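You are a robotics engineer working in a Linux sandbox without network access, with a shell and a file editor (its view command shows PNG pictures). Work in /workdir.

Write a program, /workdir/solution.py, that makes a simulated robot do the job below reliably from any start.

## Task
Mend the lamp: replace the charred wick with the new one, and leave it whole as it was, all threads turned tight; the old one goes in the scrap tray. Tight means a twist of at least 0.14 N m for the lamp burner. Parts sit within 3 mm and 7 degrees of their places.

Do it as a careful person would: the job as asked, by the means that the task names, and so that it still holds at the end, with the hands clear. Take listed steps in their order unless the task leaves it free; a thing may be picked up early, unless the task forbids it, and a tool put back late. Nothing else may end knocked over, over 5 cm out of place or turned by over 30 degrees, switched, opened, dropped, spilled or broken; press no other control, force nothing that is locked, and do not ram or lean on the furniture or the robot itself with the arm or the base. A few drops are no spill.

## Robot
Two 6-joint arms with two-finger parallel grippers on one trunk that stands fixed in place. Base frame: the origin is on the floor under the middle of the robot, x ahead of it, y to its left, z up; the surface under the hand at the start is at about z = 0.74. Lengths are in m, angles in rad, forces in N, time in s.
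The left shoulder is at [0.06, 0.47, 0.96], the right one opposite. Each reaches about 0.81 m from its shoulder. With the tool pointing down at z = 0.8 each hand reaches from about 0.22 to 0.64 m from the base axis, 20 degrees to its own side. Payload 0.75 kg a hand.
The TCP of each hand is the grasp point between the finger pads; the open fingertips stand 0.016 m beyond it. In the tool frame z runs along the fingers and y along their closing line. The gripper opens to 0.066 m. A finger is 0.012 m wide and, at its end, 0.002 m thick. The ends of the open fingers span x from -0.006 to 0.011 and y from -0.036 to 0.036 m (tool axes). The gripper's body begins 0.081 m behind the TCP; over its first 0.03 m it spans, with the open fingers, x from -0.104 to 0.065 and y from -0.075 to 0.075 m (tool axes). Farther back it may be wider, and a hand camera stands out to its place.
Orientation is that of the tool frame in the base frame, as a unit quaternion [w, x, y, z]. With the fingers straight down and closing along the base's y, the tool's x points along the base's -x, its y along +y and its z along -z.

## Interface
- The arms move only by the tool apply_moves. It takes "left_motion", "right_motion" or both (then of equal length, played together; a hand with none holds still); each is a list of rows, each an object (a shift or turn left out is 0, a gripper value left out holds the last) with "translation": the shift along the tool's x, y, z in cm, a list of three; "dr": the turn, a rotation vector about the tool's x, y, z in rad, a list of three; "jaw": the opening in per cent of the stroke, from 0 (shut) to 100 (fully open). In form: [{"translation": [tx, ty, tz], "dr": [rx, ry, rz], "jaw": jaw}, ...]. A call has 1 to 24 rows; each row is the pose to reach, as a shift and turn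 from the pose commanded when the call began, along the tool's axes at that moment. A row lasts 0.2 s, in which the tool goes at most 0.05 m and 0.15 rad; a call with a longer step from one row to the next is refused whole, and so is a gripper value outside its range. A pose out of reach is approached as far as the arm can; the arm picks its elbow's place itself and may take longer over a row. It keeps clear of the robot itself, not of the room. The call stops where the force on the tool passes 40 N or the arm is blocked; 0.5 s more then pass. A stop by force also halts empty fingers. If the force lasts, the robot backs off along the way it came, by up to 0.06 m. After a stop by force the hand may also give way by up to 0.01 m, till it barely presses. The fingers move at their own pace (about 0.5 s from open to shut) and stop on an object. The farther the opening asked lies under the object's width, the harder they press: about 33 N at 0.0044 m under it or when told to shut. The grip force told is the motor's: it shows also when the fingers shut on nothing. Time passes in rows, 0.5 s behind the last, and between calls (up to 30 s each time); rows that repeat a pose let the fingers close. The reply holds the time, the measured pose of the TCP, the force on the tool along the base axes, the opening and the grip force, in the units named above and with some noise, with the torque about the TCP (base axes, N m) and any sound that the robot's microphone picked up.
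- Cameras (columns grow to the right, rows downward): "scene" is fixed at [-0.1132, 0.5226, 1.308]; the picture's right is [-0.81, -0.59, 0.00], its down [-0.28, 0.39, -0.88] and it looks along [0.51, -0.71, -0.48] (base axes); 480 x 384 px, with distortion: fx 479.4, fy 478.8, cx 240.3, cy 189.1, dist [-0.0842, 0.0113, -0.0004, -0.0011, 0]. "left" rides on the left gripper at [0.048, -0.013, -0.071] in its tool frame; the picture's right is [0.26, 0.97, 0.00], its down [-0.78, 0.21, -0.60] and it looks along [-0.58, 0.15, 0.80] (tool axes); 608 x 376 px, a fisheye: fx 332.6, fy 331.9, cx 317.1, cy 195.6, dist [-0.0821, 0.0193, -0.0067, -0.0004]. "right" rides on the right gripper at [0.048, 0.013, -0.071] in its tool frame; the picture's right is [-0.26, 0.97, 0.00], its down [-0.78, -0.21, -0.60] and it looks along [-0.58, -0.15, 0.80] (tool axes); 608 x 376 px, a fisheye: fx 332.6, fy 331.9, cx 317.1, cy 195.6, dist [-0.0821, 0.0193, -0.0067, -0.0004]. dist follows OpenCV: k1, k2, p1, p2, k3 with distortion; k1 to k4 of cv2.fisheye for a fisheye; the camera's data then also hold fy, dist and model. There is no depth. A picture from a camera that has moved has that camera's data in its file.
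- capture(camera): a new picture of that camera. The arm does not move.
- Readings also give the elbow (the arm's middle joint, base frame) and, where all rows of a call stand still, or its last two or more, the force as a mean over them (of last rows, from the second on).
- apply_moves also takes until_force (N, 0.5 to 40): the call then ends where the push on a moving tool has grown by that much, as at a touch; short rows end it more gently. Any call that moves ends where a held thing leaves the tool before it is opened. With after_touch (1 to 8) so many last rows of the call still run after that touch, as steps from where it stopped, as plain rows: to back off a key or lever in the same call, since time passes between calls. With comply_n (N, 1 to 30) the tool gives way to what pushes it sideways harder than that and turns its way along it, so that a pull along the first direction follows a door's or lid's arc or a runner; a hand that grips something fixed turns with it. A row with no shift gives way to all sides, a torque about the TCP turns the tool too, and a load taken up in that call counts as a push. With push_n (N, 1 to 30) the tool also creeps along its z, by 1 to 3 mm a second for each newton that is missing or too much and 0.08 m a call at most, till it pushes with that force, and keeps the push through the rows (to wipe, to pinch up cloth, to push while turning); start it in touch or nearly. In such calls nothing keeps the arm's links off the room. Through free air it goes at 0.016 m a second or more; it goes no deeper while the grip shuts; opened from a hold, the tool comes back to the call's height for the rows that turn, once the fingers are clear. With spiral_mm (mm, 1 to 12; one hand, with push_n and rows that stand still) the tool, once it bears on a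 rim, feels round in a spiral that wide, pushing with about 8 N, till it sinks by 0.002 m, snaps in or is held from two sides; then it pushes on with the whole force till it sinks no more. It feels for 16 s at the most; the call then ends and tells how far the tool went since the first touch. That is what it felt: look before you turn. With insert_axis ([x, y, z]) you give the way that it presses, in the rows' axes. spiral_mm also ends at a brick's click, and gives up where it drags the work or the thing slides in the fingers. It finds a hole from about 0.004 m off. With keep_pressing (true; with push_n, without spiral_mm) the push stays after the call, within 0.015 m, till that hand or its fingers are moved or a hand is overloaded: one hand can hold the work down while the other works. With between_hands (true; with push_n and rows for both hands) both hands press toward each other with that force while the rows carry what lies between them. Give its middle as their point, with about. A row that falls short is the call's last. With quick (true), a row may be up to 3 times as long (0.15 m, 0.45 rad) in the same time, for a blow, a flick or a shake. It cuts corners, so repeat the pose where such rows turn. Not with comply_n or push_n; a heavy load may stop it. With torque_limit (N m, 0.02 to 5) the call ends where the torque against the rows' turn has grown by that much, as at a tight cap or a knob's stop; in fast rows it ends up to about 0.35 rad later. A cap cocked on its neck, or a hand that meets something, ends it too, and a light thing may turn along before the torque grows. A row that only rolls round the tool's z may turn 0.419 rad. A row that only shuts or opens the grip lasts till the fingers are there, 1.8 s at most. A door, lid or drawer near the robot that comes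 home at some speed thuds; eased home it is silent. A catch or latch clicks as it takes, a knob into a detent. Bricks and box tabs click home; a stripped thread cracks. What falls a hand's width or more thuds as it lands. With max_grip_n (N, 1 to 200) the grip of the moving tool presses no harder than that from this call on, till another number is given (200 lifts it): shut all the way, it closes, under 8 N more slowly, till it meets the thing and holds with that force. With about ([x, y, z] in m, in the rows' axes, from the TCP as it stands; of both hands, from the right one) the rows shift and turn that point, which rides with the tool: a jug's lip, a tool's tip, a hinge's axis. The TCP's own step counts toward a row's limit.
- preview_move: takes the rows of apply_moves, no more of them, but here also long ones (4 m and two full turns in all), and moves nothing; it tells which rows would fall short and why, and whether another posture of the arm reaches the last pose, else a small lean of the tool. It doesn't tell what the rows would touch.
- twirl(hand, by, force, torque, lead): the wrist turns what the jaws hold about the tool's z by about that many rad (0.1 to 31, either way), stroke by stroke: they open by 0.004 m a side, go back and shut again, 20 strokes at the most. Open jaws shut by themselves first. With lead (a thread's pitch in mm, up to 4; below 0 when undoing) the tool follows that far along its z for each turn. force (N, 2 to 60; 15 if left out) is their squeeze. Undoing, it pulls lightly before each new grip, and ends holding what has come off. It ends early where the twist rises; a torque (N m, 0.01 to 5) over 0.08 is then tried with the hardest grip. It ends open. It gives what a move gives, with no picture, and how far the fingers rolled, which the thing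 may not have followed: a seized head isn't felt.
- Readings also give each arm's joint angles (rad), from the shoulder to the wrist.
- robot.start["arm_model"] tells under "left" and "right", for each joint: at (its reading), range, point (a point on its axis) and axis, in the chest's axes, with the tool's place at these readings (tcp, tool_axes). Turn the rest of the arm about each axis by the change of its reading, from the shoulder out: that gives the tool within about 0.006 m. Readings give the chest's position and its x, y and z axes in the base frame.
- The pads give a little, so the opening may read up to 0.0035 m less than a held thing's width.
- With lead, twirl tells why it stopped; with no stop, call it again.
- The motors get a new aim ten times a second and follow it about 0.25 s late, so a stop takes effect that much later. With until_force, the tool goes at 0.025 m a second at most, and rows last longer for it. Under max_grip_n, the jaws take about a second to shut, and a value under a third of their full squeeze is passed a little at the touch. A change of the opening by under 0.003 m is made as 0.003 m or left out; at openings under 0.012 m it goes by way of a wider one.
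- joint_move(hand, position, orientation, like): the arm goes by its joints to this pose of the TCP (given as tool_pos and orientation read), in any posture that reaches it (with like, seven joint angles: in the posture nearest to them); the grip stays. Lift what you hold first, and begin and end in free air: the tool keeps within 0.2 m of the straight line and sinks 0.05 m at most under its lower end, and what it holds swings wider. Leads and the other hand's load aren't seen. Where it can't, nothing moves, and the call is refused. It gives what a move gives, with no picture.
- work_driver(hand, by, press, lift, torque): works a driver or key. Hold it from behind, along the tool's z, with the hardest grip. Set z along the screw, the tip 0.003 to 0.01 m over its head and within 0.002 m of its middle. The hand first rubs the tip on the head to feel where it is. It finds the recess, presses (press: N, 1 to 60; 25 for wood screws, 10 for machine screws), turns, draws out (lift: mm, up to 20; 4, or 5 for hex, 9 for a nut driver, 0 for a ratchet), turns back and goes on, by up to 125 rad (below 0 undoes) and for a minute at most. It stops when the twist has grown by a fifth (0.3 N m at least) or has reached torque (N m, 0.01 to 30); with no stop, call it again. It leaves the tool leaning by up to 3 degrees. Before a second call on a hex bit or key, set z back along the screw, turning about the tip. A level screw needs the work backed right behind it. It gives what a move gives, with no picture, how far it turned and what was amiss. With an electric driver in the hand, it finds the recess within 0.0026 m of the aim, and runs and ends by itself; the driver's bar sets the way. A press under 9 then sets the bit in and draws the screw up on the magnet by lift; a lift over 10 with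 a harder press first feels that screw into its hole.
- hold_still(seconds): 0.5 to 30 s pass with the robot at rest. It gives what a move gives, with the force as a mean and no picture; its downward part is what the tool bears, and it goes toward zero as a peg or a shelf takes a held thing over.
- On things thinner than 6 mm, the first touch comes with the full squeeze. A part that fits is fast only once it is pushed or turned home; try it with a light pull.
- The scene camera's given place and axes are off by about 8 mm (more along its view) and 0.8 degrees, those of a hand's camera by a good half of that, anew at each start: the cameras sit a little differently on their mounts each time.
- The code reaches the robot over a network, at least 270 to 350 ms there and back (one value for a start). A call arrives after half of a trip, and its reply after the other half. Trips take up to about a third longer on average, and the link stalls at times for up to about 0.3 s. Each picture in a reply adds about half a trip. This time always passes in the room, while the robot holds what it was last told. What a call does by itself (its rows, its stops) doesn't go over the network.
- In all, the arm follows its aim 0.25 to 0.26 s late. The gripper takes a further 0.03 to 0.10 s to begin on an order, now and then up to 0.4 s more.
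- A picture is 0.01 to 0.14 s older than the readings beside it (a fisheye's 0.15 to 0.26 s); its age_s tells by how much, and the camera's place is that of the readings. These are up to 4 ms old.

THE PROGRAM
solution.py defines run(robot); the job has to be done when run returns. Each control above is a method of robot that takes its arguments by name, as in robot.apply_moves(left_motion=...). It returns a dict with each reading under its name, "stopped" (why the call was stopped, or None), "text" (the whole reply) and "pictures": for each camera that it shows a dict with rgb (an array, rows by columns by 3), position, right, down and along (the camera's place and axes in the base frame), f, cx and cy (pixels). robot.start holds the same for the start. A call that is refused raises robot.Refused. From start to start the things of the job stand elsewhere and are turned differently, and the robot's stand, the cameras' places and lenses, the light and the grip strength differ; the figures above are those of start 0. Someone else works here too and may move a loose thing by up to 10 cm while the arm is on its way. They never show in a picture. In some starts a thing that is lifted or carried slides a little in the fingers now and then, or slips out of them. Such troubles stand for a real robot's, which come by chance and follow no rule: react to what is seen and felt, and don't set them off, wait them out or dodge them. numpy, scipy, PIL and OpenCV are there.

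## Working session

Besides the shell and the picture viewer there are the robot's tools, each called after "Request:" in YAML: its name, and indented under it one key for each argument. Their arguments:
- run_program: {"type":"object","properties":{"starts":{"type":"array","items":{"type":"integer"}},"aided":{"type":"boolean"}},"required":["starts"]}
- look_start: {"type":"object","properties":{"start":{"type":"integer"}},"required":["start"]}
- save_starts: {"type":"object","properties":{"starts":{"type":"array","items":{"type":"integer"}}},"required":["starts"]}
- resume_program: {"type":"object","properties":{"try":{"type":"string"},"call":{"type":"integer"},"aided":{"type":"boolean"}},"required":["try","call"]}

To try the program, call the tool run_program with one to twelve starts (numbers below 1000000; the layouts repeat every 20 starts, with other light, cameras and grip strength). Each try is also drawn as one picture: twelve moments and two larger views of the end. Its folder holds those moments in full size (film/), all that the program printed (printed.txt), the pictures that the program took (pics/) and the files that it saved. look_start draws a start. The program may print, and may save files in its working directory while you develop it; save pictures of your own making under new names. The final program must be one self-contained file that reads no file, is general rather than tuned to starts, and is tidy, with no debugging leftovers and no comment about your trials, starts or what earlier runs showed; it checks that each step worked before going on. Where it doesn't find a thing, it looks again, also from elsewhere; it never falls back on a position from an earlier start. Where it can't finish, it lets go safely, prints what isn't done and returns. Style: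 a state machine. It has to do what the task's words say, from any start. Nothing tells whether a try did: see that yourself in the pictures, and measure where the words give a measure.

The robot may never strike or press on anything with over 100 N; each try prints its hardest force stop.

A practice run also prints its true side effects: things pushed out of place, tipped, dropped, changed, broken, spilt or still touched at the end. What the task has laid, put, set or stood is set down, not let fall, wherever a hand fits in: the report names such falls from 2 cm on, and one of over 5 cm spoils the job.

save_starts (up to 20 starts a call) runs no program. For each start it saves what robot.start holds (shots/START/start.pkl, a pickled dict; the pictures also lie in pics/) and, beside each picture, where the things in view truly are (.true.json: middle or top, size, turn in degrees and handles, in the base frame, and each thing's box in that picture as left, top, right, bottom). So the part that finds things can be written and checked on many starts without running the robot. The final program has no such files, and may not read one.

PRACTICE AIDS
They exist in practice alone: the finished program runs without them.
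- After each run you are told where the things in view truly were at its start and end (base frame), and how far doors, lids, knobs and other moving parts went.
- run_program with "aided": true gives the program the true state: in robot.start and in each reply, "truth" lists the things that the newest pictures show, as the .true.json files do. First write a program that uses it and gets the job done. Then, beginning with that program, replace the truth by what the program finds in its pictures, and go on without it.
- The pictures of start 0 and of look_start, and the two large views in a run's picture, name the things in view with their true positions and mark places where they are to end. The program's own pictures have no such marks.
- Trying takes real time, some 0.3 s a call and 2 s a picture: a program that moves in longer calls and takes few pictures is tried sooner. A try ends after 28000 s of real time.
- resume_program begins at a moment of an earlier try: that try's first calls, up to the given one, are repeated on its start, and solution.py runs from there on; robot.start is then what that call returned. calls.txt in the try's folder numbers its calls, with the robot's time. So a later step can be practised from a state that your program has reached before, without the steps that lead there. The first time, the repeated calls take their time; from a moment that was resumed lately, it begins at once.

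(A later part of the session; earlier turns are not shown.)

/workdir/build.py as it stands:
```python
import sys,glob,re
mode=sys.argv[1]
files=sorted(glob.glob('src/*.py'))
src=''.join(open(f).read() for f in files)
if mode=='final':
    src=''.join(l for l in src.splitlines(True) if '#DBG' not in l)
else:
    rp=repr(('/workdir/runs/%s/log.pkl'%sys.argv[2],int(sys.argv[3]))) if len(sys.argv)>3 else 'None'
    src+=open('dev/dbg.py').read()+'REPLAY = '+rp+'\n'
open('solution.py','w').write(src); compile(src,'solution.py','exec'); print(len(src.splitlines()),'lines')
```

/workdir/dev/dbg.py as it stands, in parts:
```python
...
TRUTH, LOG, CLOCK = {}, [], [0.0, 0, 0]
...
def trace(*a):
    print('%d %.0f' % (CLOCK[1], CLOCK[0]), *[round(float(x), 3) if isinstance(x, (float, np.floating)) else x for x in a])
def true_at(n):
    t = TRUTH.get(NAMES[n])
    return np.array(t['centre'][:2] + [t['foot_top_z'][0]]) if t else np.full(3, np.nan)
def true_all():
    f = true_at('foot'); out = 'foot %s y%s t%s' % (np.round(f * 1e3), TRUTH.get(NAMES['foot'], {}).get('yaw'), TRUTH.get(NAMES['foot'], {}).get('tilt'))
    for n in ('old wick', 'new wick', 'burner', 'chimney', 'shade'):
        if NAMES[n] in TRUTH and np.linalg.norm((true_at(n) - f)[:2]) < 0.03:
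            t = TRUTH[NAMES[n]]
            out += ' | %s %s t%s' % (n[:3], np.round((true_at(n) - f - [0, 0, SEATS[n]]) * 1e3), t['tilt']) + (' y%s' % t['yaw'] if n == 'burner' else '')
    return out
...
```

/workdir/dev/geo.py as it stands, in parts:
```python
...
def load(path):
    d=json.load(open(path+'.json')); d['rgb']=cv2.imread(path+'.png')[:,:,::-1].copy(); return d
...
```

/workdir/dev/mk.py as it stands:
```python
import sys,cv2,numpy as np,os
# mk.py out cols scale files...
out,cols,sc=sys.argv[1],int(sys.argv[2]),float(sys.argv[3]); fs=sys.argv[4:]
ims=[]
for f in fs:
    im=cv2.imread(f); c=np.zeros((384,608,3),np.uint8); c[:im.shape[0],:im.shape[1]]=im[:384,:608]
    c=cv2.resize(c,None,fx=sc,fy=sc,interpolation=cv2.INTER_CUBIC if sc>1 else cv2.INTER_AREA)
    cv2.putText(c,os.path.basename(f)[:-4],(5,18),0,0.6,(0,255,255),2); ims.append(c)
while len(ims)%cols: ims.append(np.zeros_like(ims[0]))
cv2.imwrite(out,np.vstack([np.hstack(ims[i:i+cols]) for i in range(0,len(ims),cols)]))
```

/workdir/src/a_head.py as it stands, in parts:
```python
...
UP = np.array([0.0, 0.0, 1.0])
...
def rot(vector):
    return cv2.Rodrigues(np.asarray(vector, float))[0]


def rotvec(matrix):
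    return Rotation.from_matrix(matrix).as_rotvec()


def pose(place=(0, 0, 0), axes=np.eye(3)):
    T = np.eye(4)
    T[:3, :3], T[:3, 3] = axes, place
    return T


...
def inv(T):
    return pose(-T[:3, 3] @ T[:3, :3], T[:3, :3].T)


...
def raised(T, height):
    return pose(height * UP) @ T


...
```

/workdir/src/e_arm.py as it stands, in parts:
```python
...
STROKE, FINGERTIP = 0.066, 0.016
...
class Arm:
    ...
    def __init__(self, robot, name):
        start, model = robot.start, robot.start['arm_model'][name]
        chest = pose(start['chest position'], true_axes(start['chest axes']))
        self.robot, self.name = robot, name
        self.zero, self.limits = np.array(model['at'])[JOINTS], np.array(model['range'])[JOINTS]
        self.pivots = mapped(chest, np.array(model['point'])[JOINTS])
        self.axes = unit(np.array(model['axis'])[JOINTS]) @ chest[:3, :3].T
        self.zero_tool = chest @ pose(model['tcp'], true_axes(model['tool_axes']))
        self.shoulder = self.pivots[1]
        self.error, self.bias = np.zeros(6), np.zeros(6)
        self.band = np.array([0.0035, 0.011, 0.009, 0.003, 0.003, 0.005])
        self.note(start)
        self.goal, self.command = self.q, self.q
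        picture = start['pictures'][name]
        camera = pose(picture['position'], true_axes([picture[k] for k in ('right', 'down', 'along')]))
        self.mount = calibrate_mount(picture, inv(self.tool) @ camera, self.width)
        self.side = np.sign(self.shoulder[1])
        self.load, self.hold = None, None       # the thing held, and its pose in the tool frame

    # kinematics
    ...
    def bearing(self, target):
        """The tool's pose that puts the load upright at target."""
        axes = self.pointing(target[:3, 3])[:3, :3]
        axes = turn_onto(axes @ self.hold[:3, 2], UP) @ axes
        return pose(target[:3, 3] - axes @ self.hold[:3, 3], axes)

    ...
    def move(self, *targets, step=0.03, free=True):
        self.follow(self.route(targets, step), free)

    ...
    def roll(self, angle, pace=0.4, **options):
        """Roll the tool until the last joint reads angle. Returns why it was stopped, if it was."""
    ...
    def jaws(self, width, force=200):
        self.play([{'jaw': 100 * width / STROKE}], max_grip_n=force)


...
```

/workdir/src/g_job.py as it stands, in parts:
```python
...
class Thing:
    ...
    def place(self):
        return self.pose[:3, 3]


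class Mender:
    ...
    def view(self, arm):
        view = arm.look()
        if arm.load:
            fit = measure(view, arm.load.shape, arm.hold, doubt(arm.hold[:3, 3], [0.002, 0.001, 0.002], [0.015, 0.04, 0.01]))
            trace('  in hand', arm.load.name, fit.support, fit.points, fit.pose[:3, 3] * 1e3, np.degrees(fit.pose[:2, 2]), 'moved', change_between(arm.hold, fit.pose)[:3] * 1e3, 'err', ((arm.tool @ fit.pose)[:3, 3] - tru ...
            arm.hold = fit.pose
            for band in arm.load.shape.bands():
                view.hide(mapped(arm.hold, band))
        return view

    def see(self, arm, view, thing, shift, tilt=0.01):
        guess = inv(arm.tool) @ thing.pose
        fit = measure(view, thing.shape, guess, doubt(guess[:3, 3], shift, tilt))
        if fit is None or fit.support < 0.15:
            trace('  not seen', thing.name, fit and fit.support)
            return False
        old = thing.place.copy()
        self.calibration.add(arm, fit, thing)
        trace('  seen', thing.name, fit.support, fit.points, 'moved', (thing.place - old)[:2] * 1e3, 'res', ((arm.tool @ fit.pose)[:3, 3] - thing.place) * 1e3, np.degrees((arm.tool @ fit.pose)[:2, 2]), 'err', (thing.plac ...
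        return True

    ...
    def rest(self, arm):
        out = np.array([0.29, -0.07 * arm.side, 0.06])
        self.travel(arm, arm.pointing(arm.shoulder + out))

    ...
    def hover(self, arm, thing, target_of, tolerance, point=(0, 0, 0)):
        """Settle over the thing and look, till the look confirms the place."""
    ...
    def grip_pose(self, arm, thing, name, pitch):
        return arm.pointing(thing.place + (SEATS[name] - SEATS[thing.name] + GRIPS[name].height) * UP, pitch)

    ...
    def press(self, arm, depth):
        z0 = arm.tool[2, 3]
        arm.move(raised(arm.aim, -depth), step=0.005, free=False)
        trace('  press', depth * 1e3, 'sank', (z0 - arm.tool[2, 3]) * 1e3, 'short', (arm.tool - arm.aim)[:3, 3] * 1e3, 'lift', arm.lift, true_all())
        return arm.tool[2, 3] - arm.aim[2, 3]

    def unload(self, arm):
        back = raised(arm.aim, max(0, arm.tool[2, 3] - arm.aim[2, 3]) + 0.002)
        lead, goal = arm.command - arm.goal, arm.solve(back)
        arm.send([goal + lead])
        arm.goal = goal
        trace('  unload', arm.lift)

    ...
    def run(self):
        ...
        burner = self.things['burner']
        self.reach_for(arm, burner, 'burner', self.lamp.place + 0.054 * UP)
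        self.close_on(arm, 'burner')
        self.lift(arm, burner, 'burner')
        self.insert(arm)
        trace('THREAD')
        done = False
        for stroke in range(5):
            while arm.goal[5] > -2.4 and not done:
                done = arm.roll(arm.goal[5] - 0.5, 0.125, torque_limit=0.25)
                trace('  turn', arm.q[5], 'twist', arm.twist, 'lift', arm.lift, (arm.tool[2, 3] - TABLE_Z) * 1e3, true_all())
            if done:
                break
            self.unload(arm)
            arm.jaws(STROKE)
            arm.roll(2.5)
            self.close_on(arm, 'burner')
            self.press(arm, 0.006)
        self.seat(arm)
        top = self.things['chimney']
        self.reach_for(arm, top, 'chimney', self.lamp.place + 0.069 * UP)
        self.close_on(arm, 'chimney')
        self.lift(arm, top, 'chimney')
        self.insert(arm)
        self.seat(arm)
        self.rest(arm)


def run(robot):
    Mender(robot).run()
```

```bash
cd /workdir; grep -v settle runs/012_start14/printed.txt | cut -c1-210 | head -90; grep -c settle runs/012_start14/printed.txt;  grep settle runs/012_start14/printed.txt | head -40 | tr '\n' ';'
```

```text
3 8   seen foot 0.443 587 moved [1.67 7.75] res [-0.   -0.02 -0.  ] [-0.    0.04] err [1.67 7.75] mark 0
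7 13   seen foot 0.452 611 moved [0.3  0.77] res [ 0.06 -0.01  0.12] [-0.04  0.02] err [1.97 8.52] mark 0
15 23   seen foot 0.46 360 moved [-0.55  0.39] res [ 0.17 -0.2   0.03] [-0.1   0.12] err [1.41 8.91] mark 0
15 23   hover miss [ 0.6   0.13 -0.26] [-0.13 -0.11  0.66]
16 25 at chimney pitch 0.0 [ 1.17 -0.59  0.75] lift 2.7
17 28 closed 0.034 lift 3.3 foot [360. 170. 740.] y-90.0 t0 | bur [0. 0. 0.] t0 y-90.0 | chi [0. 0. 0.] t0 | sha [0. 0. 0.] t0
18 29   lifted [-0.5   0.88  9.94] lift -6.5 foot [360. 170. 740.] y-90.0 t0 | bur [0. 0. 0.] t0 y-90.0 | chi [ 0.  1. 10.] t0 | sha [ 0.  1. 10.] t0
19 31   lifted [-0.44  0.73 18.92] lift -6.6 foot [360. 170. 740.] y-90.0 t0 | bur [0. 0. 0.] t0 y-90.0 | chi [ 0.  1. 19.] t0 | sha [ 0.  1. 19.] t0
20 31   in hand chimney 0.423 388 [ -0.85  -0.88 112.6 ] [0.62 0.43] moved [-0.63 -0.12  0.55] err [ 0.97  8.44 -0.64]
22 34   in hand chimney 0.384 388 [ -0.81  -0.95 112.7 ] [0.59 0.47] moved [ 0.04 -0.07  0.1 ] err [-2.97 10.28 -1.34]
23 36 over table [-0.12 -0.73 -0.46] 1.8
24 38   press 14.0 sank 9.795 short [ 0.51 -1.46  3.74] lift 9.8 foot [360. 170. 740.] y-90.0 t0 | old [0. 0. 0.] t0 | bur [0. 0. 0.] t0 y-90.0
25 39   unload 1.4
27 41 put chimney [  1.55 -10.46   0.  ]
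31 46   seen foot 0.433 893 moved [-1.28 -0.38] res [ 0.01 -0.01 -0.16] [0.01 0.02] err [0.13 8.53] mark 1
39 57   seen foot 0.423 829 moved [-1.06  1.35] res [-0.11  0.08 -0.19] [ 0.1  -0.03] err [-0.93  9.88] mark 1
39 57   hover miss [ 0.26 -0.68  1.31] [ 0.08  0.19 -0.37]
40 59 at burner pitch 0.0 [ 0.65 -0.15  1.13] lift 3.4
43 64 closed 0.05 lift 3.2 foot [360. 170. 740.] y-90.0 t0 | old [0. 0. 0.] t0 | bur [0. 0. 0.] t0 y-90.0
44 66   twist 0.279 foot [360. 170. 740.] y-90.0 t0 | old [0. 0. 0.] t0 | bur [0. 0. 0.] t0 y-68.0
45 70 stroke 0.194 5.0 [-0.55  0.05 -0.65] foot [360. 170. 740.] y-90.0 t0 | old [0. 0. 0.] t0 | bur [0. 0. 2.] t0 y-164.0
48 76 closed 0.051 lift 2.1 foot [360. 170. 740.] y-90.0 t0 | old [0. 0. 0.] t0 | bur [0. 0. 2.] t0 y-165.0
49 78   twist 0.117 foot [360. 170. 740.] y-90.0 t0 | old [0. 0. 0.] t0 | bur [0. 0. 2.] t0 y-142.0
50 82 stroke 0.136 6.7 [-0.42  0.42 -1.13] foot [360. 170. 740.] y-90.0 t0 | old [0. 0. 0.] t0 | bur [0. 0. 3.] t0 y121.0
53 89 closed 0.05 lift 2.3 foot [360. 170. 740.] y-90.0 t0 | old [0. 0. 0.] t0 | bur [0. 0. 3.] t0 y120.0
54 91   twist 0.145 foot [360. 170. 740.] y-90.0 t0 | old [0. 0. 0.] t0 | bur [0. 0. 3.] t0 y142.0
55 95 stroke 0.066 1.3 [-0.74  0.49 -1.93] foot [360. 170. 740.] y-90.0 t0 | old [0. 0. 0.] t0 | bur [0. 1. 4.] t0 y44.0
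58 102 closed 0.05 lift 0.4 foot [360. 170. 740.] y-90.0 t0 | old [0. 0. 0.] t0 | bur [0. 1. 4.] t0 y43.0
59 103   twist 0.032 foot [360. 170. 740.] y-90.0 t0 | old [0. 0. 0.] t0 | bur [0. 1. 4.] t0 y66.0
60 106 stroke 0.197 2.6 [-1.35  1.8  -2.72] foot [360. 170. 740.] y-90.0 t0 | old [0. 0. 0.] t0 | bur [0. 0. 4.] t0 y-174.0
61 107   lifted [ 0.91 -0.01 13.01] lift -6.1 foot [360. 170. 740.] y-90.0 t0 | old [1. 0. 0.] t0 | bur [ 1.  0. 17.] t0 y-173.0
62 109   lifted [ 1.43 -0.13 35.94] lift -6.8 foot [360. 170. 740.] y-90.0 t0 | old [1. 0. 0.] t0 | bur [ 1.  0. 40.] t0 y-173.0
63 109   in hand burner 0.328 547 [-2.24  0.04 23.03] [ 0.58 -0.01] moved [-0.2   0.2  -3.78] err [-0.09  9.75 -0.27]
65 112   in hand burner 0.314 544 [-2.73  0.18 23.22] [ 1.1  -0.14] moved [-0.49  0.15  0.19] err [-1.85  6.78  1.16]
66 114 over table [-0.46  0.71 -0.01] 2.0
67 116   press 14.0 sank 12.232 short [-0.07 -0.47  1.75] lift 9.8 foot [360. 170. 740.] y-90.0 t0 | old [1. 0. 0.] t0
68 117   unload -2.4
70 120 put burner [ 0.12 -4.39  0.  ]
74 125   seen foot 0.364 718 moved [ 0.19 -0.27] res [-0.07  0.02  0.1 ] [ 0.17 -0.07] err [-0.74  9.61] mark 2
80 132   seen foot 0.355 695 moved [0.01 0.78] res [-0.02  0.05 -0.05] [ 0.22 -0.03] err [-0.73 10.4 ] mark 2
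80 132   hover miss [-0.04 -0.58  0.85] [0.04 0.24 0.34]
81 135 at old wick pitch 0.0 [-0.64  0.13 -0.01] lift 2.7
82 137 closed 0.019 lift 2.6 foot [360. 170. 740.] y-90.0 t0 | old [0. 1. 0.] t0
83 139   lifted [ 0.41 -0.07 13.87] lift -5.0 foot [360. 170. 740.] y-90.0 t0 | old [ 0.  0. 14.] t0
84 141   lifted [ 1.    0.3  38.44] lift -5.7 foot [360. 170. 740.] y-90.0 t0 | old [ 1.  1. 38.] t0
85 141   in hand old wick 0.443 168 [-1.06 -0.1  22.35] [0.13 0.37] moved [ 0.39  0.24 -0.23] err [-0.73 10.1  -0.32]
87 145   in hand old wick 0.527 168 [-1.05 -0.09 22.31] [0.19 0.37] moved [ 0.01  0.01 -0.04] err [4.69 8.09 2.86]
88 147 over table [-1.06  0.59 -1.42] 2.7
89 148   press 14.0 sank 4.951 short [-0.3  -0.49  7.63] lift 12.4 foot [360. 170. 740.] y-90.0 t0
90 150   unload 2.7
92 152 put old wick [-4. -7.  0.]
96 158   seen new wick 0.611 149 moved [4.24 9.66] res [-0.21  0.07  0.37] [0.06 0.11] err [4.24 9.66] mark 3
100 162   seen new wick 0.585 245 moved [-0.15 -0.49] res [-0.14  0.01  0.27] [0.06 0.01] err [4.09 9.16] mark 3
100 162   hover miss [ 0.36 -0.29  0.17] [ 0.12 -0.09 -0.12]
101 165 at new wick pitch 5.73 [ 1.02 -0.34 -0.52] lift 3.5
102 167 closed 0.02 lift 0.8 foot [360. 170. 740.] y-90.0 t0
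103 168   lifted [-0.59  1.8  13.56] lift -4.4 foot [360. 170. 740.] y-90.0 t0
104 168   in hand new wick 0.438 182 [ 1.32  0.02 20.01] [-4.82  0.04] moved [0.02 0.86 1.04] err [ 4.12  9.67 -1.48]
107 174   in hand new wick 0.48 181 [ 1.29  0.04 20.11] [-4.87  0.03] moved [-0.03  0.03  0.1 ] err [ 1.75  7.08 -0.58]
107 174   seen foot 0.435 532 moved [ 1.25 -1.36] res [ 0.08 -0.08 -0.16] [-0.14  0.16] err [0.52 9.04] mark 4
127 199   in hand new wick 0.42 180 [ 1.33  0.09 20.11] [-4.96 -0.05] moved [0.04 0.05 0.  ] err [ 0.71  8.68 -0.25]
127 199   seen foot 0.477 365 moved [-0.32  0.4 ] res [-0.03 -0.05 -0.27] [-0.05  0.19] err [0.2  9.44] mark 4
127 199   hover miss [ 0.39 -0.53  1.  ] [-0.16  0.29  0.13]
138 213   in hand new wick 0.422 180 [ 1.34  0.09 20.1 ] [-4.96 -0.07] moved [ 0.   -0.   -0.01] err [0.29 8.87 0.21]
138 213   seen foot 0.482 366 moved [-0.08  0.07] res [-0.02  0.01 -0.17] [-0.05  0.09] err [0.12 9.52] mark 4
138 213   hover miss [0.15 0.37 0.24] [-0.1  -0.09  0.03]
138 213 insert new wick foot [360. 170. 740.] y-90.0 t0 | new [ 0.  1. 34.] t0
139 215   press 12.0 sank 11.891 short [0.49 0.4  0.31] lift 3.7 foot [360. 170. 740.] y-90.0 t0 | new [ 0.  1. 22.] t0
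140 217   press 18.0 sank 17.337 short [0.01 0.25 0.98] lift 3.8 foot [360. 170. 740.] y-90.0 t0 | new [0. 1. 5.] t0
141 218   press 10.0 sank 5.686 short [0.26 0.11 5.29] lift 14.2 foot [360. 170. 740.] y-90.0 t0 | new [0. 1. 0.] t0
142 219   unload 3.1
145 222   seen foot 0.435 666 moved [0.32 0.19] res [ 0.02 -0.04 -0.26] [0.02 0.08] err [0.44 9.7 ] mark 5
145 222 seated new wick foot [360. 170. 740.] y-90.0 t0 | new [0. 1. 0.] t0
149 228   seen burner 0.442 339 moved [ 2.54 -2.59] res [ 0.3  -0.23 -0.3 ] [-0.35  0.34] err [-0.27  5.12] mark 6
169 254   not seen burner 0.001
169 254   hover miss [-0.35  0.13 -0.92] [ 0.08 -0.13  0.97]
170 256 at burner pitch 0.0 [-1.51  1.65  1.12] lift 3.0
171 260 closed 0.0 lift 2.2 foot [360. 170. 740.] y-90.0 t0 | new [0. 1. 0.] t0
171 260 END foot [360. 170. 740.] y-90.0 t0 | new [0. 1. 0.] t0
Traceback (most recent call last):
  File "solution.py", line 976, in run
    try: _run(Tap(robot, replay))
         ~~~~^^^^^^^^^^^^^^^^^^^^
  File "solution.py", line 938, in run
    Mender(robot).run()
    ~~~~~~~~~~~~~~~~~^^
32
10 18   settle [-0.67 -0.34 -0.5 ];12 20   settle [-0.85 -0.52 -0.09];14 23   settle [ 0.16  0.25 -0.25];34 52   settle [ 1.36 -2.89  1.7 ];36 54   settle [ 0.41 -0.7   1.23];38 57   settle [ 0.16 -0.35  0.78];77 130   settle [ 0.2   1.18 -0.61];79 132   settle [ 0.31 -0.4   0.55];99 162   settle [-0.13 -0.51  0.83];110 179   settle [ 0.02 -0.74  1.02];112 181   settle [-0.91 -0.06 -0.36];114 184   settle [-0.56 -0.22  0.19];116 186   settle [-0.52  0.07 -0.  ];118 189   settle [ 0.75  0.02 -0.31];120 192   settle [ 0.71  0.2  -0.2 ];122 194   settle [-0.59 -0.36 -0.13];124 197   settle [-0.49  0.96  0.13];126 199   settle [ 0.19 -0.42  0.76];129 203   settle [ 0.57  0.62 -0.43];131 205   settle [-0.13 -0.78 -0.83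];133 208   settle [-0.48  0.51  0.75];135 210   settle [ 0.32 -0.6   0.01];137 213   settle [0.09 0.43 0.2 ];152 233   settle [-12.38  -0.29  26.52];154 236   settle [-9.8   4.02 22.29];156 238   settle [-6.39  7.03 17.91];158 241   settle [-5.04  5.08 14.48];160 244   settle [-3.87  3.74 11.17];162 246   settle [-2.69  1.64  7.14];164 249   settle [-2.94  2.37  3.21];166 251   settle [-0.86  1.19 -0.4 ];168 254   settle [-0.35  0.13 -0.92];
```

View /workdir/runs/012_start14/film.png

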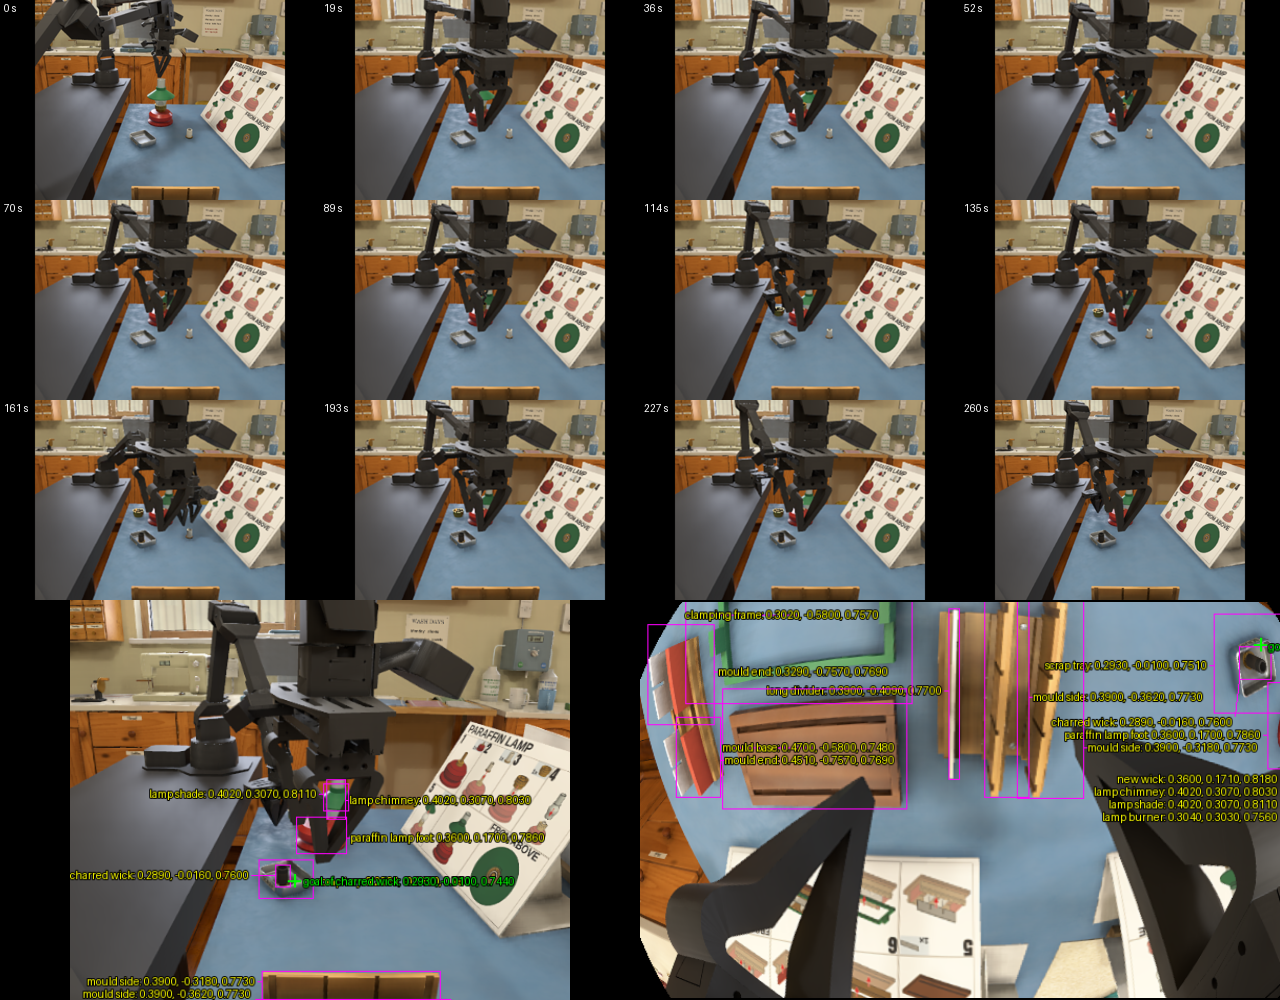

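```bash
cd /workdir; cat > dev/lg.py <<'E'
import sys,pickle,numpy as np
np.set_printoptions(precision=3,suppress=True,linewidth=200)
L=pickle.load(open(f'runs/{sys.argv[1]}/log.pkl','rb')); h=sys.argv[4] if len(sys.argv)>4 else 'left'
KEYS=('time_s','left_','right_','chest','left j','right j')
for i in range(int(sys.argv[2]),min(len(L),int(sys.argv[3])+1)):
    n,k,r=L[i]
    t={x['name']:x for x in r.get('truth',[])}
    extra=[l for l in r.get('text','').splitlines() if not l.startswith(KEYS)]
    if n=='capture': print(i,n,k,{a:(b['centre'],b['tilt']) for a,b in t.items() if 'wick' in a or a in('lamp burner','lamp chimney','scrap tray')}); continue
    rows=k.get('left_motion') or k.get('right_motion'); hh='left' if 'left_motion' in k else 'right'
    print(i,hh[0],len(rows),np.round(rows[-1].get('translation',[0]),2),rows[-1].get('jaw',''),r[hh+'_tool_pos'],r[hh+'_force'],r[hh+'_torque'],r[hh+'_gripper_width'],r['stopped'] or '',' / '.join(extra)[:300])
E
python3 dev/lg.py 012_start14 145 160; ls runs/012_start14/pics | tail -5; python3 dev/mk.py view/a.png 2 1 $(ls runs/012_start14/pics/*.png | tail -2)
```

```text
145 capture {'camera': 'left'} {'new wick': ([0.36, 0.171, 0.818], 0), 'lamp chimney': ([0.402, 0.307, 0.803], 0), 'lamp burner': ([0.256, 0.23, 0.756], 0), 'charred wick': ([0.289, -0.016, 0.76], 0), 'scrap tray': ([0.293, -0.01, 0.751], 0)}
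146 l 1 [0] 100.0 [0.3604, 0.1668, 0.8638] [2.4, -3.1, -4.4] [0.02, 0.0, 0.03] 0.0659  
147 l 9 [17.55 -5.28  1.71]  [0.2022, 0.2369, 0.8516] [0.3, -2.0, 3.5] [0.12, 0.03, 0.07] 0.0659  left hand out of reach, approached as far as the arm can: row 9 (row 9: the arm would meet the robot's body; short by 0.015 m and 0.0 rad)
148 l 3 [0.31 1.46 2.3 ]  [0.2021, 0.237, 0.8511] [1.0, -0.4, 5.1] [0.14, 0.08, 0.02] 0.0659  left hand out of reach, approached as far as the arm can: row 1 (row 1: the arm would meet the robot's body; short by 0.012 m and 0.017 rad)
149 capture {'camera': 'left'} {'new wick': ([0.36, 0.171, 0.818], 0), 'lamp chimney': ([0.402, 0.307, 0.803], 0), 'lamp burner': ([0.256, 0.23, 0.756], 0), 'charred wick': ([0.289, -0.016, 0.76], 0), 'scrap tray': ([0.293, -0.01, 0.751], 0)}
150 l 6 [-3.94  1.46  0.33]  [0.2357, 0.2143, 0.8486] [-0.4, -1.0, 2.9] [0.1, 0.02, 0.06] 0.0659  
151 l 1 [0. 0. 0.]  [0.2359, 0.2146, 0.8478] [-0.6, -0.7, 3.6] [0.07, 0.02, 0.02] 0.0659  
152 l 3 [0.4  1.34 2.31]  [0.2412, 0.2233, 0.8237] [-0.7, -1.6, 3.8] [0.05, 0.15, 0.14] 0.0659  
153 l 1 [-1.41 -1.43 -3.37]  [0.2389, 0.2146, 0.8493] [0.2, 1.2, -4.9] [-0.03, -0.1, -0.12] 0.0659  
154 l 3 [1.74 2.06 3.7 ]  [0.2439, 0.2277, 0.8197] [0.6, -1.4, 3.5] [0.03, 0.12, 0.07] 0.0659  
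155 l 1 [-1.39 -1.43 -3.32]  [0.2408, 0.2174, 0.8446] [-0.6, 0.1, -5.0] [-0.02, -0.07, 0.0] 0.0659  
156 l 3 [1.54 1.89 3.62]  [0.2474, 0.2307, 0.8151] [0.2, -1.2, 3.2] [0.09, 0.08, 0.12] 0.0659  
157 l 1 [-1.24 -1.57 -3.23]  [0.2434, 0.2219, 0.8383] [-0.7, 1.9, -4.9] [0.0, -0.07, -0.05] 0.0659  
158 l 3 [1.16 1.63 3.48]  [0.2491, 0.2289, 0.8117] [0.1, -1.4, 3.4] [0.03, 0.11, 0.11] 0.0659  
159 l 1 [-1.09 -1.57 -3.15]  [0.2432, 0.2206, 0.8339] [-0.2, 2.0, -5.0] [0.0, -0.11, -0.18] 0.0659  
160 l 3 [0.98 1.68 3.41]  [0.2503, 0.2277, 0.8082] [-0.3, -1.2, 4.0] [0.06, 0.13, 0.17] 0.0659  
175_left.png
180_left.json
180_left.png
202_left.json
202_left.png
```

View /workdir/view/a.png

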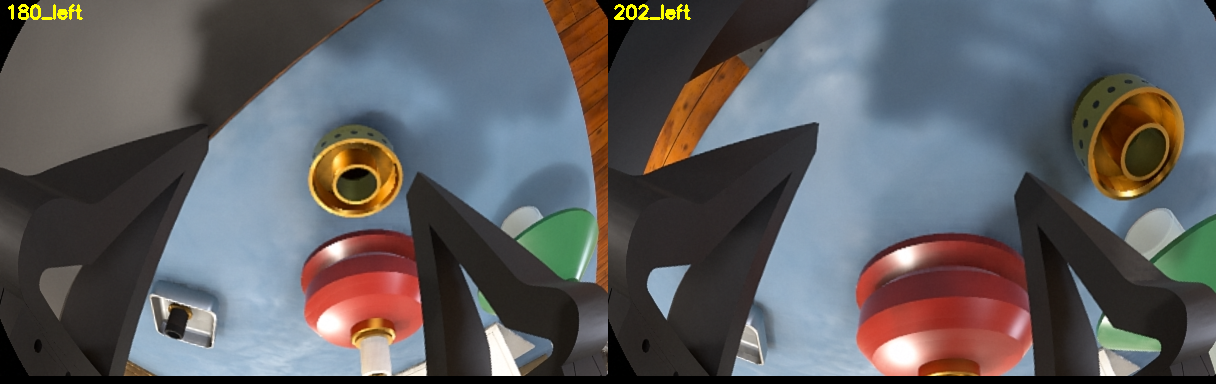

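```bash
cd /workdir; sed -n '1,3p;144,147p' runs/012_start14/calls.txt | cut -c1-160; python3 - <<'E'
s=open('src/e_arm.py').read()
s=s.replace('''            self.goal, self.command = self.q, self.q
        return reply['stopped']
''','''            self.goal, self.command = self.q, self.q
        elif 'out of reach' in reply['text']:
            trace('  out of reach', reply['text'][-200:])  #DBG
            self.goal, self.command = self.q, self.q + self.command - self.goal
            return 'out of reach'
        return reply['stopped']
''')
open('src/e_arm.py','w').write(s)
s=open('src/g_job.py').read()
s=s.replace('''            trace('  not seen', thing.name, fit and fit.support)
            return False
''','''            trace('  not seen', thing.name, fit and fit.support)
            if shift < 0.01:
                thing.pose, thing.mark = pose(true_at(thing.name) + [0, 0.007, 0]), None
                return self.see(arm, view, thing, 0.0101)
            return False
''')
s=s.replace('''        if arm.load:
            target = arm.bearing(pose(place - hang * UP))''','''        place[0] = max(place[0], 0.25)
        if arm.load:
            target = arm.bearing(pose(place - hang * UP))''')
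s=s.replace('''        self.rest(arm)


def run''','''        self.rest(arm)
        for z in (0.765, 0.80, 0.84, 0.87):
            for yaw in (0, -0.6, -1.2):
                for x in np.arange(0.25, 0.1, -0.015):
                    T = inv(arm.tool) @ pose([x, 0.04, z], rot([0, 0, yaw]) @ np.diag([-1., 1, -1]))
                    r = self.robot.preview_move(left_motion=[dict(translation=list(100 * T[:3, 3]), dr=list(rotvec(T[:3, :3])))])
                    if 'body' in r['text']: break
                trace('limit', z, yaw, x)
        trace(r['text'], list(r))


def run''')
open('src/g_job.py','w').write(s)
E
python3 build.py dev 012_start14 145
```

```text
1 4.3 s apply_moves
2 8.0 s apply_moves
3 8.3 s capture
144 222.1 s apply_moves
145 222.5 s capture
146 224.1 s apply_moves
147 226.8 s apply_moves
995 lines
```

Request:
resume_program:
  try: "012_start14"
  call: 145
  aided: true

```text
start 14: the program ran to its end; ended at 480 s after 226 calls; force stops 0; side effects: none; picture: runs/013_start14/film.png
truly, at the start (base frame, m): new wick middle [0.47, 0.029, 0.756], turned 115.0 degrees; lamp chimney middle [0.36, 0.17, 0.872], turned -90.0 degrees; lamp shade middle [0.36, 0.17, 0.88], turned -90.0 degrees; lamp burner middle [0.36, 0.17, 0.81], turned -90.0 degrees; lamp scrap top [0.293, -0.009, 0.744], turned -57.0 degrees; scrap tray middle [0.293, -0.009, 0.751], turned -57.0 degrees; paraffin lamp foot middle [0.36, 0.17, 0.786], turned -90.0 degrees; leaflet middle [0.685, 0.05, 0.873], turned -80.0 degrees; mould side middle [0.39, -0.318, 0.773], turned 180.0 degrees; mould side middle [0.39, -0.362, 0.773], turned 180.0 degrees
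truly, at the end (base frame, m): new wick middle [0.332, 0.182, 0.818], turned 101.0 degrees; lamp chimney middle [0.332, 0.182, 0.872], turned -86.0 degrees; lamp shade middle [0.331, 0.182, 0.88], turned -89.0 degrees; lamp burner middle [0.332, 0.182, 0.81], turned 157.0 degrees; charred wick middle [0.289, -0.016, 0.76], turned -106.0 degrees; lamp scrap top [0.293, -0.01, 0.744], turned -57.0 degrees; mould side middle [0.39, -0.362, 0.773], turned 180.0 degrees; long divider middle [0.39, -0.409, 0.77], turned 0.0 degrees; mould side middle [0.39, -0.318, 0.773], turned 180.0 degrees; clamping frame middle [0.302, -0.58, 0.757], turned -90.0 degrees; paraffin lamp foot middle [0.332, 0.182, 0.786], turned -105.0 degrees; mould base middle [0.47, -0.58, 0.748], turned -90.0 degrees; mould end middle [0.329, -0.757, 0.769], turned -90.0 degrees; mould end middle [0.451, -0.757, 0.769], turned -90.0 degrees
 0.02 -0.08 -0.12]
255 403 at chimney pitch 0.0 [ 0.04  0.73 -0.29] lift 3.4
256 405 closed 0.033 lift 3.7 foot [332. 182. 740.] y-105.0 t0 | new [0. 0. 0.] t0 | bur [0. 0. 0.] t0 y157.0
257 406   lifted [ 0.7   0.63 15.3 ] lift -6.8 foot [332. 182. 740.] y-105.0 t0 | new [0. 0. 0.] t0 | bur [0. 0. 0.] t0 y157.0
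258 406   in hand chimney 0.415 389 [ -2.06  -1.47 112.18] [0.77 0.62] moved [-1.38 -0.11  0.7 ] err [-1.08  8.85 -0.4 ]
261 413   in hand chimney 0.34 388 [ -2.    -1.49 112.2 ] [0.73 0.66] moved [ 0.06 -0.02  0.02] err [3.93 5.64 1.65]
261 413   seen foot 0.414 365 moved [ 1.39 -1.19] res [-0.19 -0.07  0.39] [ 0.09 -0.02] err [1.32 7.54] mark 7
264 418   settle [ 0.1   1.09 -0.5 ]
266 421   settle [-0.43 -1.09  0.05]
268 424   settle [0.25 0.42 0.02]
270 426   settle [-0.2  -0.53  0.03]
272 429   settle [ 0.49 -0.47  0.43]
274 431   settle [-0.23  0.96 -0.74]
276 434   settle [-0.06  0.01  0.31]
276 434 insert chimney foot [332. 182. 740.] y-105.0 t0 | new [0. 0. 0.] t0 | bur [0. 0. 0.] t0 y157.0 | chi [ 1. -1. 18.] t0 | sha [ 0. -1. 18.] t0
277 435   press 12.0 sank 12.566 short [ 0.92 -0.47 -0.25] lift 1.1 foot [332. 182. 740.] y-105.0 t0 | new [0. 0. 0.] t0 | bur [0. 0. 0.] t0 y157.0 | chi [ 1. -1.  5.] t1 | sha [ 1. -1.  4.] t1
278 436   press 2.0 sank 2.073 short [ 0.63 -0.08 -0.33] lift 2.5 foot [332. 182. 740.] y-105.0 t0 | new [0. 0. 0.] t0 | bur [0. 0. 0.] t0 y157.0 | chi [ 1. -1.  3.] t1 | sha [ 0. -1.  2.] t1
279 438   press 10.0 sank 3.169 short [ 1.78 -1.56  6.5 ] lift 11.6 foot [332. 182. 740.] y-105.0 t0 | new [0. 0. 0.] t0 | bur [0. 0. 0.] t0 y157.0 | chi [ 1. -2.  0.] t2 | sha [ 1. -2. -2.] t2
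280 439   unload 0.4
283 442   seen foot 0.467 348 moved [-0.71  1.79] res [-0.07 -0.12 -0.19] [0.1  0.12] err [0.61 9.33] mark 9
283 442 seated chimney foot [332. 182. 740.] y-105.0 t0 | new [0. 0. 0.] t0 | bur [0. 0. 0.] t0 y157.0 | chi [0. 0. 0.] t0 | sha [-1.  0.  0.] t0
289 446 limit 0.765 0 0.19
293 446 limit 0.765 -0.6 0.205
296 446 limit 0.765 -1.2 0.22
302 446 limit 0.8 0 0.175
307 446 limit 0.8 -0.6 0.19
311 446 limit 0.8 -1.2 0.205
321 446 limit 0.84 0 0.115
331 446 limit 0.84 -0.6 0.115
341 446 limit 0.84 -1.2 0.115
351 446 limit 0.87 0 0.115
361 446 limit 0.87 -0.6 0.115
371 446 limit 0.87 -1.2 0.115
371 446 every row is in reach ['stopped', 'text', 'every row is in reach', 'truth', 'pictures']
371 446 END foot [332. 182. 740.] y-105.0 t0 | new [0. 0. 0.] t0 | bur [0. 0. 0.] t0 y157.0 | chi [0. 0. 0.] t0 | sha [-1.  0.  0.] t0
```

```bash
cd /workdir; grep -v settle runs/013_start14/printed.txt | awk '$1>145 && $1<256' | cut -c1-190 | sed 's/| new \[[^]]*\] t[0-9]*//'
```

```text
149 231   not seen burner 0.014
149 231   seen burner 0.433 358 moved [-1.81 -1.55] res [ 0.14  0.05 -0.38] [0.03 0.03] err [-1.81  5.45] mark 6
157 242   seen burner 0.377 516 moved [-1.36  1.2 ] res [ 0.02 -0.06 -0.9 ] [0.06 0.17] err [-3.18  6.66] mark 6
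157 242   hover miss [ 0.64 -0.95 -0.73] [ 0.09  0.04 -0.  ]
162 248   seen burner 0.38 514 moved [-0.39  0.3 ] res [-0.02 -0.03 -0.6 ] [0.05 0.17] err [-3.57  6.96] mark 6
162 248   hover miss [0.02 0.22 0.  ] [-0.28 -0.15  0.64]
163 250 at burner pitch 0.0 [-0.    0.05  0.87] lift 3.9
164 252 closed 0.05 lift 4.8 foot [360. 170. 740.] y-90.0 t0 
165 254   lifted [-1.14  2.33 14.43] lift -5.1 foot [360. 170. 740.] y-90.0 t0 
166 254   in hand burner 0.382 544 [-0.45  0.1  29.98] [0.48 0.17] moved [-0.34  0.6   0.77] err [-3.17  6.83 -0.35]
169 259   in hand burner 0.366 544 [-0.55  0.14 30.04] [0.61 0.13] moved [-0.1   0.04  0.06] err [1.44 8.73 0.52]
169 259   seen foot 0.454 530 moved [ 0.39 -0.15] res [ 0.07 -0.03  0.19] [0.02 0.1 ] err [0.84 9.55] mark 5
177 269   in hand burner 0.349 542 [-0.21  0.07 29.79] [0.28 0.21] moved [ 0.34 -0.07 -0.25] err [ 0.71  9.05 -0.44]
177 269   seen foot 0.487 277 moved [-0.43  0.1 ] res [-0.12 -0.01 -0.36] [-0.07  0.  ] err [0.4  9.65] mark 5
177 269   hover miss [0.2  0.59 0.83] [-0.09 -0.3  -0.1 ]
192 288   in hand burner 0.346 542 [-0.16  0.08 29.78] [0.2  0.19] moved [ 0.06  0.01 -0.01] err [0.35 8.69 0.51]
192 288   seen foot 0.495 280 moved [-0.08 -0.09] res [-0.21 -0.09  0.12] [-0.04  0.  ] err [0.32 9.56] mark 5
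192 288   hover miss [0.06 0.08 0.5 ] [0.16 0.1  0.02]
192 288 insert burner foot [360. 170. 740.] y-90.0 t0  | bur [ 0.  1. 32.] t0 y173.0
193 290   press 12.0 sank 12.592 short [ 0.81  0.57 -0.09] lift 2.0 foot [360. 170. 740.] y-90.0 t0  | bur [ 1.  1. 20.] t0 y173.0
194 292   press 16.0 sank 16.438 short [-0.1  -0.3  -0.53] lift 2.6 foot [360. 171. 740.] y-90.0 t0  | bur [0. 0. 4.] t0 y172.0
195 294   press 10.0 sank 3.329 short [ 1.04 -1.38  6.14] lift 13.0 foot [360. 171. 740.] y-90.0 t0  | bur [ 0. -1.  4.] t0 y169.0
195 294 THREAD
196 296   turn -0.508 twist -0.051 lift 13.7 83.422 foot [360. 170. 740.] y-90.0 t0  | bur [0. 0. 4.] t0 y140.0
197 297   turn -1.002 twist -0.138 lift 14.3 83.369 foot [360. 170. 740.] y-90.0 t0  | bur [0. 0. 4.] t0 y112.0
198 299   turn -1.503 twist -0.203 lift 11.6 83.072 foot [360. 170. 740.] y-90.0 t0  | bur [0. 0. 3.] t0 y83.0
199 301   turn -2.007 twist -0.18 lift 13.9 82.075 foot [360. 170. 740.] y-90.0 t0  | bur [0. 0. 3.] t0 y54.0
200 303   turn -2.505 twist -0.11 lift 12.6 81.878 foot [360. 170. 740.] y-90.0 t0  | bur [0. 0. 3.] t0 y26.0
201 304   unload 2.2
204 311 closed 0.05 lift 1.7 foot [360. 170. 740.] y-90.0 t0  | bur [0. 0. 3.] t0 y26.0
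205 312   press 6.0 sank 0.553 short [-0.63  1.92  2.65] lift 9.8 foot [360. 170. 740.] y-90.0 t0  | bur [0. 0. 3.] t0 y26.0
206 315   turn 2.002 twist -0.037 lift 8.3 80.313 foot [360. 170. 740.] y-90.0 t0  | bur [0. 0. 3.] t0 y-3.0
207 317   turn 1.506 twist -0.08 lift 7.1 80.26 foot [360. 170. 740.] y-90.0 t0  | bur [0. 0. 3.] t0 y-31.0
208 319   turn 1.009 twist -0.092 lift 6.0 79.772 foot [360. 170. 740.] y-90.0 t0  | bur [0. 0. 3.] t0 y-60.0
209 321   turn 0.508 twist -0.102 lift 3.7 79.789 foot [360. 170. 740.] y-90.0 t0  | bur [0. 0. 3.] t0 y-88.0
210 322   turn 0.007 twist -0.091 lift 5.2 79.593 foot [360. 170. 740.] y-90.0 t0  | bur [0. 0. 2.] t0 y-117.0
211 324   turn -0.499 twist -0.076 lift 4.2 79.219 foot [360. 170. 740.] y-90.0 t0  | bur [0. 0. 2.] t0 y-146.0
212 326   turn -0.988 twist -0.185 lift 6.7 79.114 foot [360. 170. 740.] y-90.0 t0  | bur [0. 0. 2.] t0 y-174.0
213 328   turn -1.492 twist -0.126 lift 8.0 78.692 foot [360. 170. 740.] y-90.0 t0  | bur [0. 0. 2.] t0 y156.0
214 330   turn -1.995 twist -0.161 lift 6.0 78.263 foot [360. 170. 740.] y-90.0 t0  | bur [0. 0. 2.] t0 y127.0
215 332   turn -2.494 twist -0.169 lift 5.5 78.2 foot [360. 170. 740.] y-90.0 t0  | bur [0. 0. 2.] t0 y98.0
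216 333   unload 3.4
219 340 closed 0.05 lift 1.7 foot [360. 170. 740.] y-90.0 t0  | bur [0. 0. 2.] t0 y98.0
220 341   press 6.0 sank 0.206 short [-0.59  1.64  2.62] lift 8.4 foot [360. 170. 740.] y-90.0 t0  | bur [0. 0. 2.] t0 y98.0
221 344   turn 2.002 twist -0.115 lift 8.8 76.126 foot [360. 170. 740.] y-90.0 t0  | bur [0. 0. 1.] t0 y70.0
222 346   turn 1.503 twist -0.141 lift 7.5 76.171 foot [360. 170. 740.] y-90.0 t0  | bur [0. 0. 1.] t0 y42.0
223 348   turn 1.009 twist -0.078 lift 5.6 75.664 foot [360. 170. 740.] y-90.0 t0  | bur [0. 0. 1.] t0 y13.0
224 350   turn 0.506 twist -0.081 lift 3.9 75.453 foot [360. 170. 740.] y-90.0 t0  | bur [0. 0. 1.] t0 y-16.0
225 351   turn 0.009 twist -0.08 lift 4.0 75.419 foot [360. 170. 740.] y-90.0 t0  | bur [0. 0. 1.] t0 y-44.0
226 353   turn -0.489 twist -0.1 lift 5.0 75.169 foot [360. 170. 740.] y-90.0 t0  | bur [0. 0. 1.] t0 y-73.0
227 355   turn -0.99 twist -0.129 lift 6.9 74.967 foot [360. 170. 740.] y-90.0 t0  | bur [0. 0. 0.] t0 y-101.0
228 357   turn -1.487 twist -0.153 lift 5.0 74.446 foot [360. 170. 740.] y-90.0 t0  | bur [0. 0. 0.] t0 y-130.0
229 359   turn -1.995 twist -0.181 lift 7.6 74.237 foot [360. 170. 740.] y-90.0 t0  | bur [0. 0. 0.] t0 y-159.0
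230 361   turn -2.498 twist -0.25 lift 3.7 73.375 foot [360. 170. 740.] y-90.0 t0  | bur [0. 0. 0.] t0 y-176.0
231 362   unload 0.5
234 369 closed 0.05 lift 4.1 foot [360. 170. 740.] y-90.0 t0  | bur [0. 0. 0.] t0 y-176.0
235 371   press 6.0 sank 2.94 short [-0.88  2.16 -0.3 ] lift 5.6 foot [360. 170. 740.] y-90.0 t0  | bur [0. 0. 0.] t0 y-176.0
236 374   turn 2.016 twist -0.405 lift 1.1 67.409 foot [360. 170. 740.] y-90.0 t0  | bur [0. 0. 0.] t0 y174.0
237 376   turn 1.518 twist -0.427 lift 0.2 67.647 foot [359. 170. 740.] y-92.0 t0  | bur [0. 0. 0.] t0 y170.0
238 378   turn 1.009 twist -0.213 lift -0.3 67.644 foot [347. 168. 740.] y-103.0 t0  | bur [0. 0. 0.] t0 y158.0
239 381   turn 0.501 twist -0.03 lift -1.3 69.259 foot [333. 180. 740.] y-106.0 t0  | bur [0. 0. 0.] t0 y155.0
240 382   stopped: stopped in row 1 (left hand): the held thing left the tool; the commanded pose is now the measured one
240 382   turn 0.496 twist 0.053 lift -2.0 69.925 foot [332. 182. 740.] y-105.0 t0  | bur [0. 0. 0.] t0 y156.0
241 383   unload -4.4
244 386   not seen foot 0.028
244 386   seen foot 0.379 712 moved [-0.07  1.73] res [-0.05  0.03 -0.35] [ 0.18 -0.08] err [-0.07  8.73] mark 7
244 386 seated burner foot [332. 182. 740.] y-105.0 t0  | bur [0. 0. 0.] t0 y157.0
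248 392   seen chimney 0.43 465 moved [1.88 0.01] res [ 0.14 -0.02 -0.68] [-0.06 -0.01] err [-0.74  9.7 ] mark 8
254 400   seen chimney 0.447 433 moved [-0.38 -0.11] res [ 0.06 -0.14 -0.38] [-0.05  0.09] err [-1.12  9.58] mark 8
254 400   hover miss [-0.29  0.2   0.53] [ 0.02 -0.08 -0.12]
255 403 at chimney pitch 0.0 [ 0.04  0.73 -0.29] lift 3.4
```

```bash
cd /workdir; sed -n '1p;227,230p' runs/013_start14/calls.txt; cp src/g_job.py dev/g_v1.py; python3 - <<'E'
s=open('src/g_job.py').read()
s=s.replace('''            while arm.goal[5] > -2.4 and not done:
''','''            while arm.goal[5] > -2.4 and not done:
                if CLOCK[1] >= 228:
                    self.unload(arm); arm.jaws(STROKE)
                    arm.move(raised(arm.aim, 0.022), step=0.008); arm.roll(0.5)
                    self.see(arm, self.view(arm), self.lamp, 0.002)
                    self.hover(arm, self.lamp, lambda: raised(self.grip_pose(arm, self.lamp, 'burner', 0), 0.026), 0.0006)
                    arm.move(raised(arm.aim, -0.026), step=0.009); arm.roll(1.5)
                    arm.jaws(0, 30); trace(self.robot.hold_still(seconds=0.5)['left_finger_force'])
                    self.press(arm, 0.004)
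                    done = arm.roll(-1.0, 0.08, torque_limit=0.12)
                    trace('  turn', arm.q[5], 'twist', arm.twist, 'lift', arm.lift, true_all())
                    for k in range(30):
                        arm.roll(arm.goal[5] - 0.025)
                        trace('  step', arm.goal[5], arm.q[5], 'twist', arm.twist, 'lift', arm.lift, arm.width, true_all(), [l for l in LOG[-1][2]['text'].splitlines() if 'ound' in l])
                    for k in range(14):
                        arm.roll(arm.goal[5] + 0.025)
                        trace('  back', arm.goal[5], arm.q[5], 'twist', arm.twist, 'lift', arm.lift, arm.width, true_all())
                    return
''')
open('src/g_job.py','w').write(s)
E
python3 build.py dev 013_start14 228; cp dev/g_v1.py src/g_job.py
```

```text
1 4.3 s apply_moves
227 355.2 s apply_moves
228 357.1 s apply_moves
229 359.0 s apply_moves
230 361.4 s apply_moves
1012 lines
```

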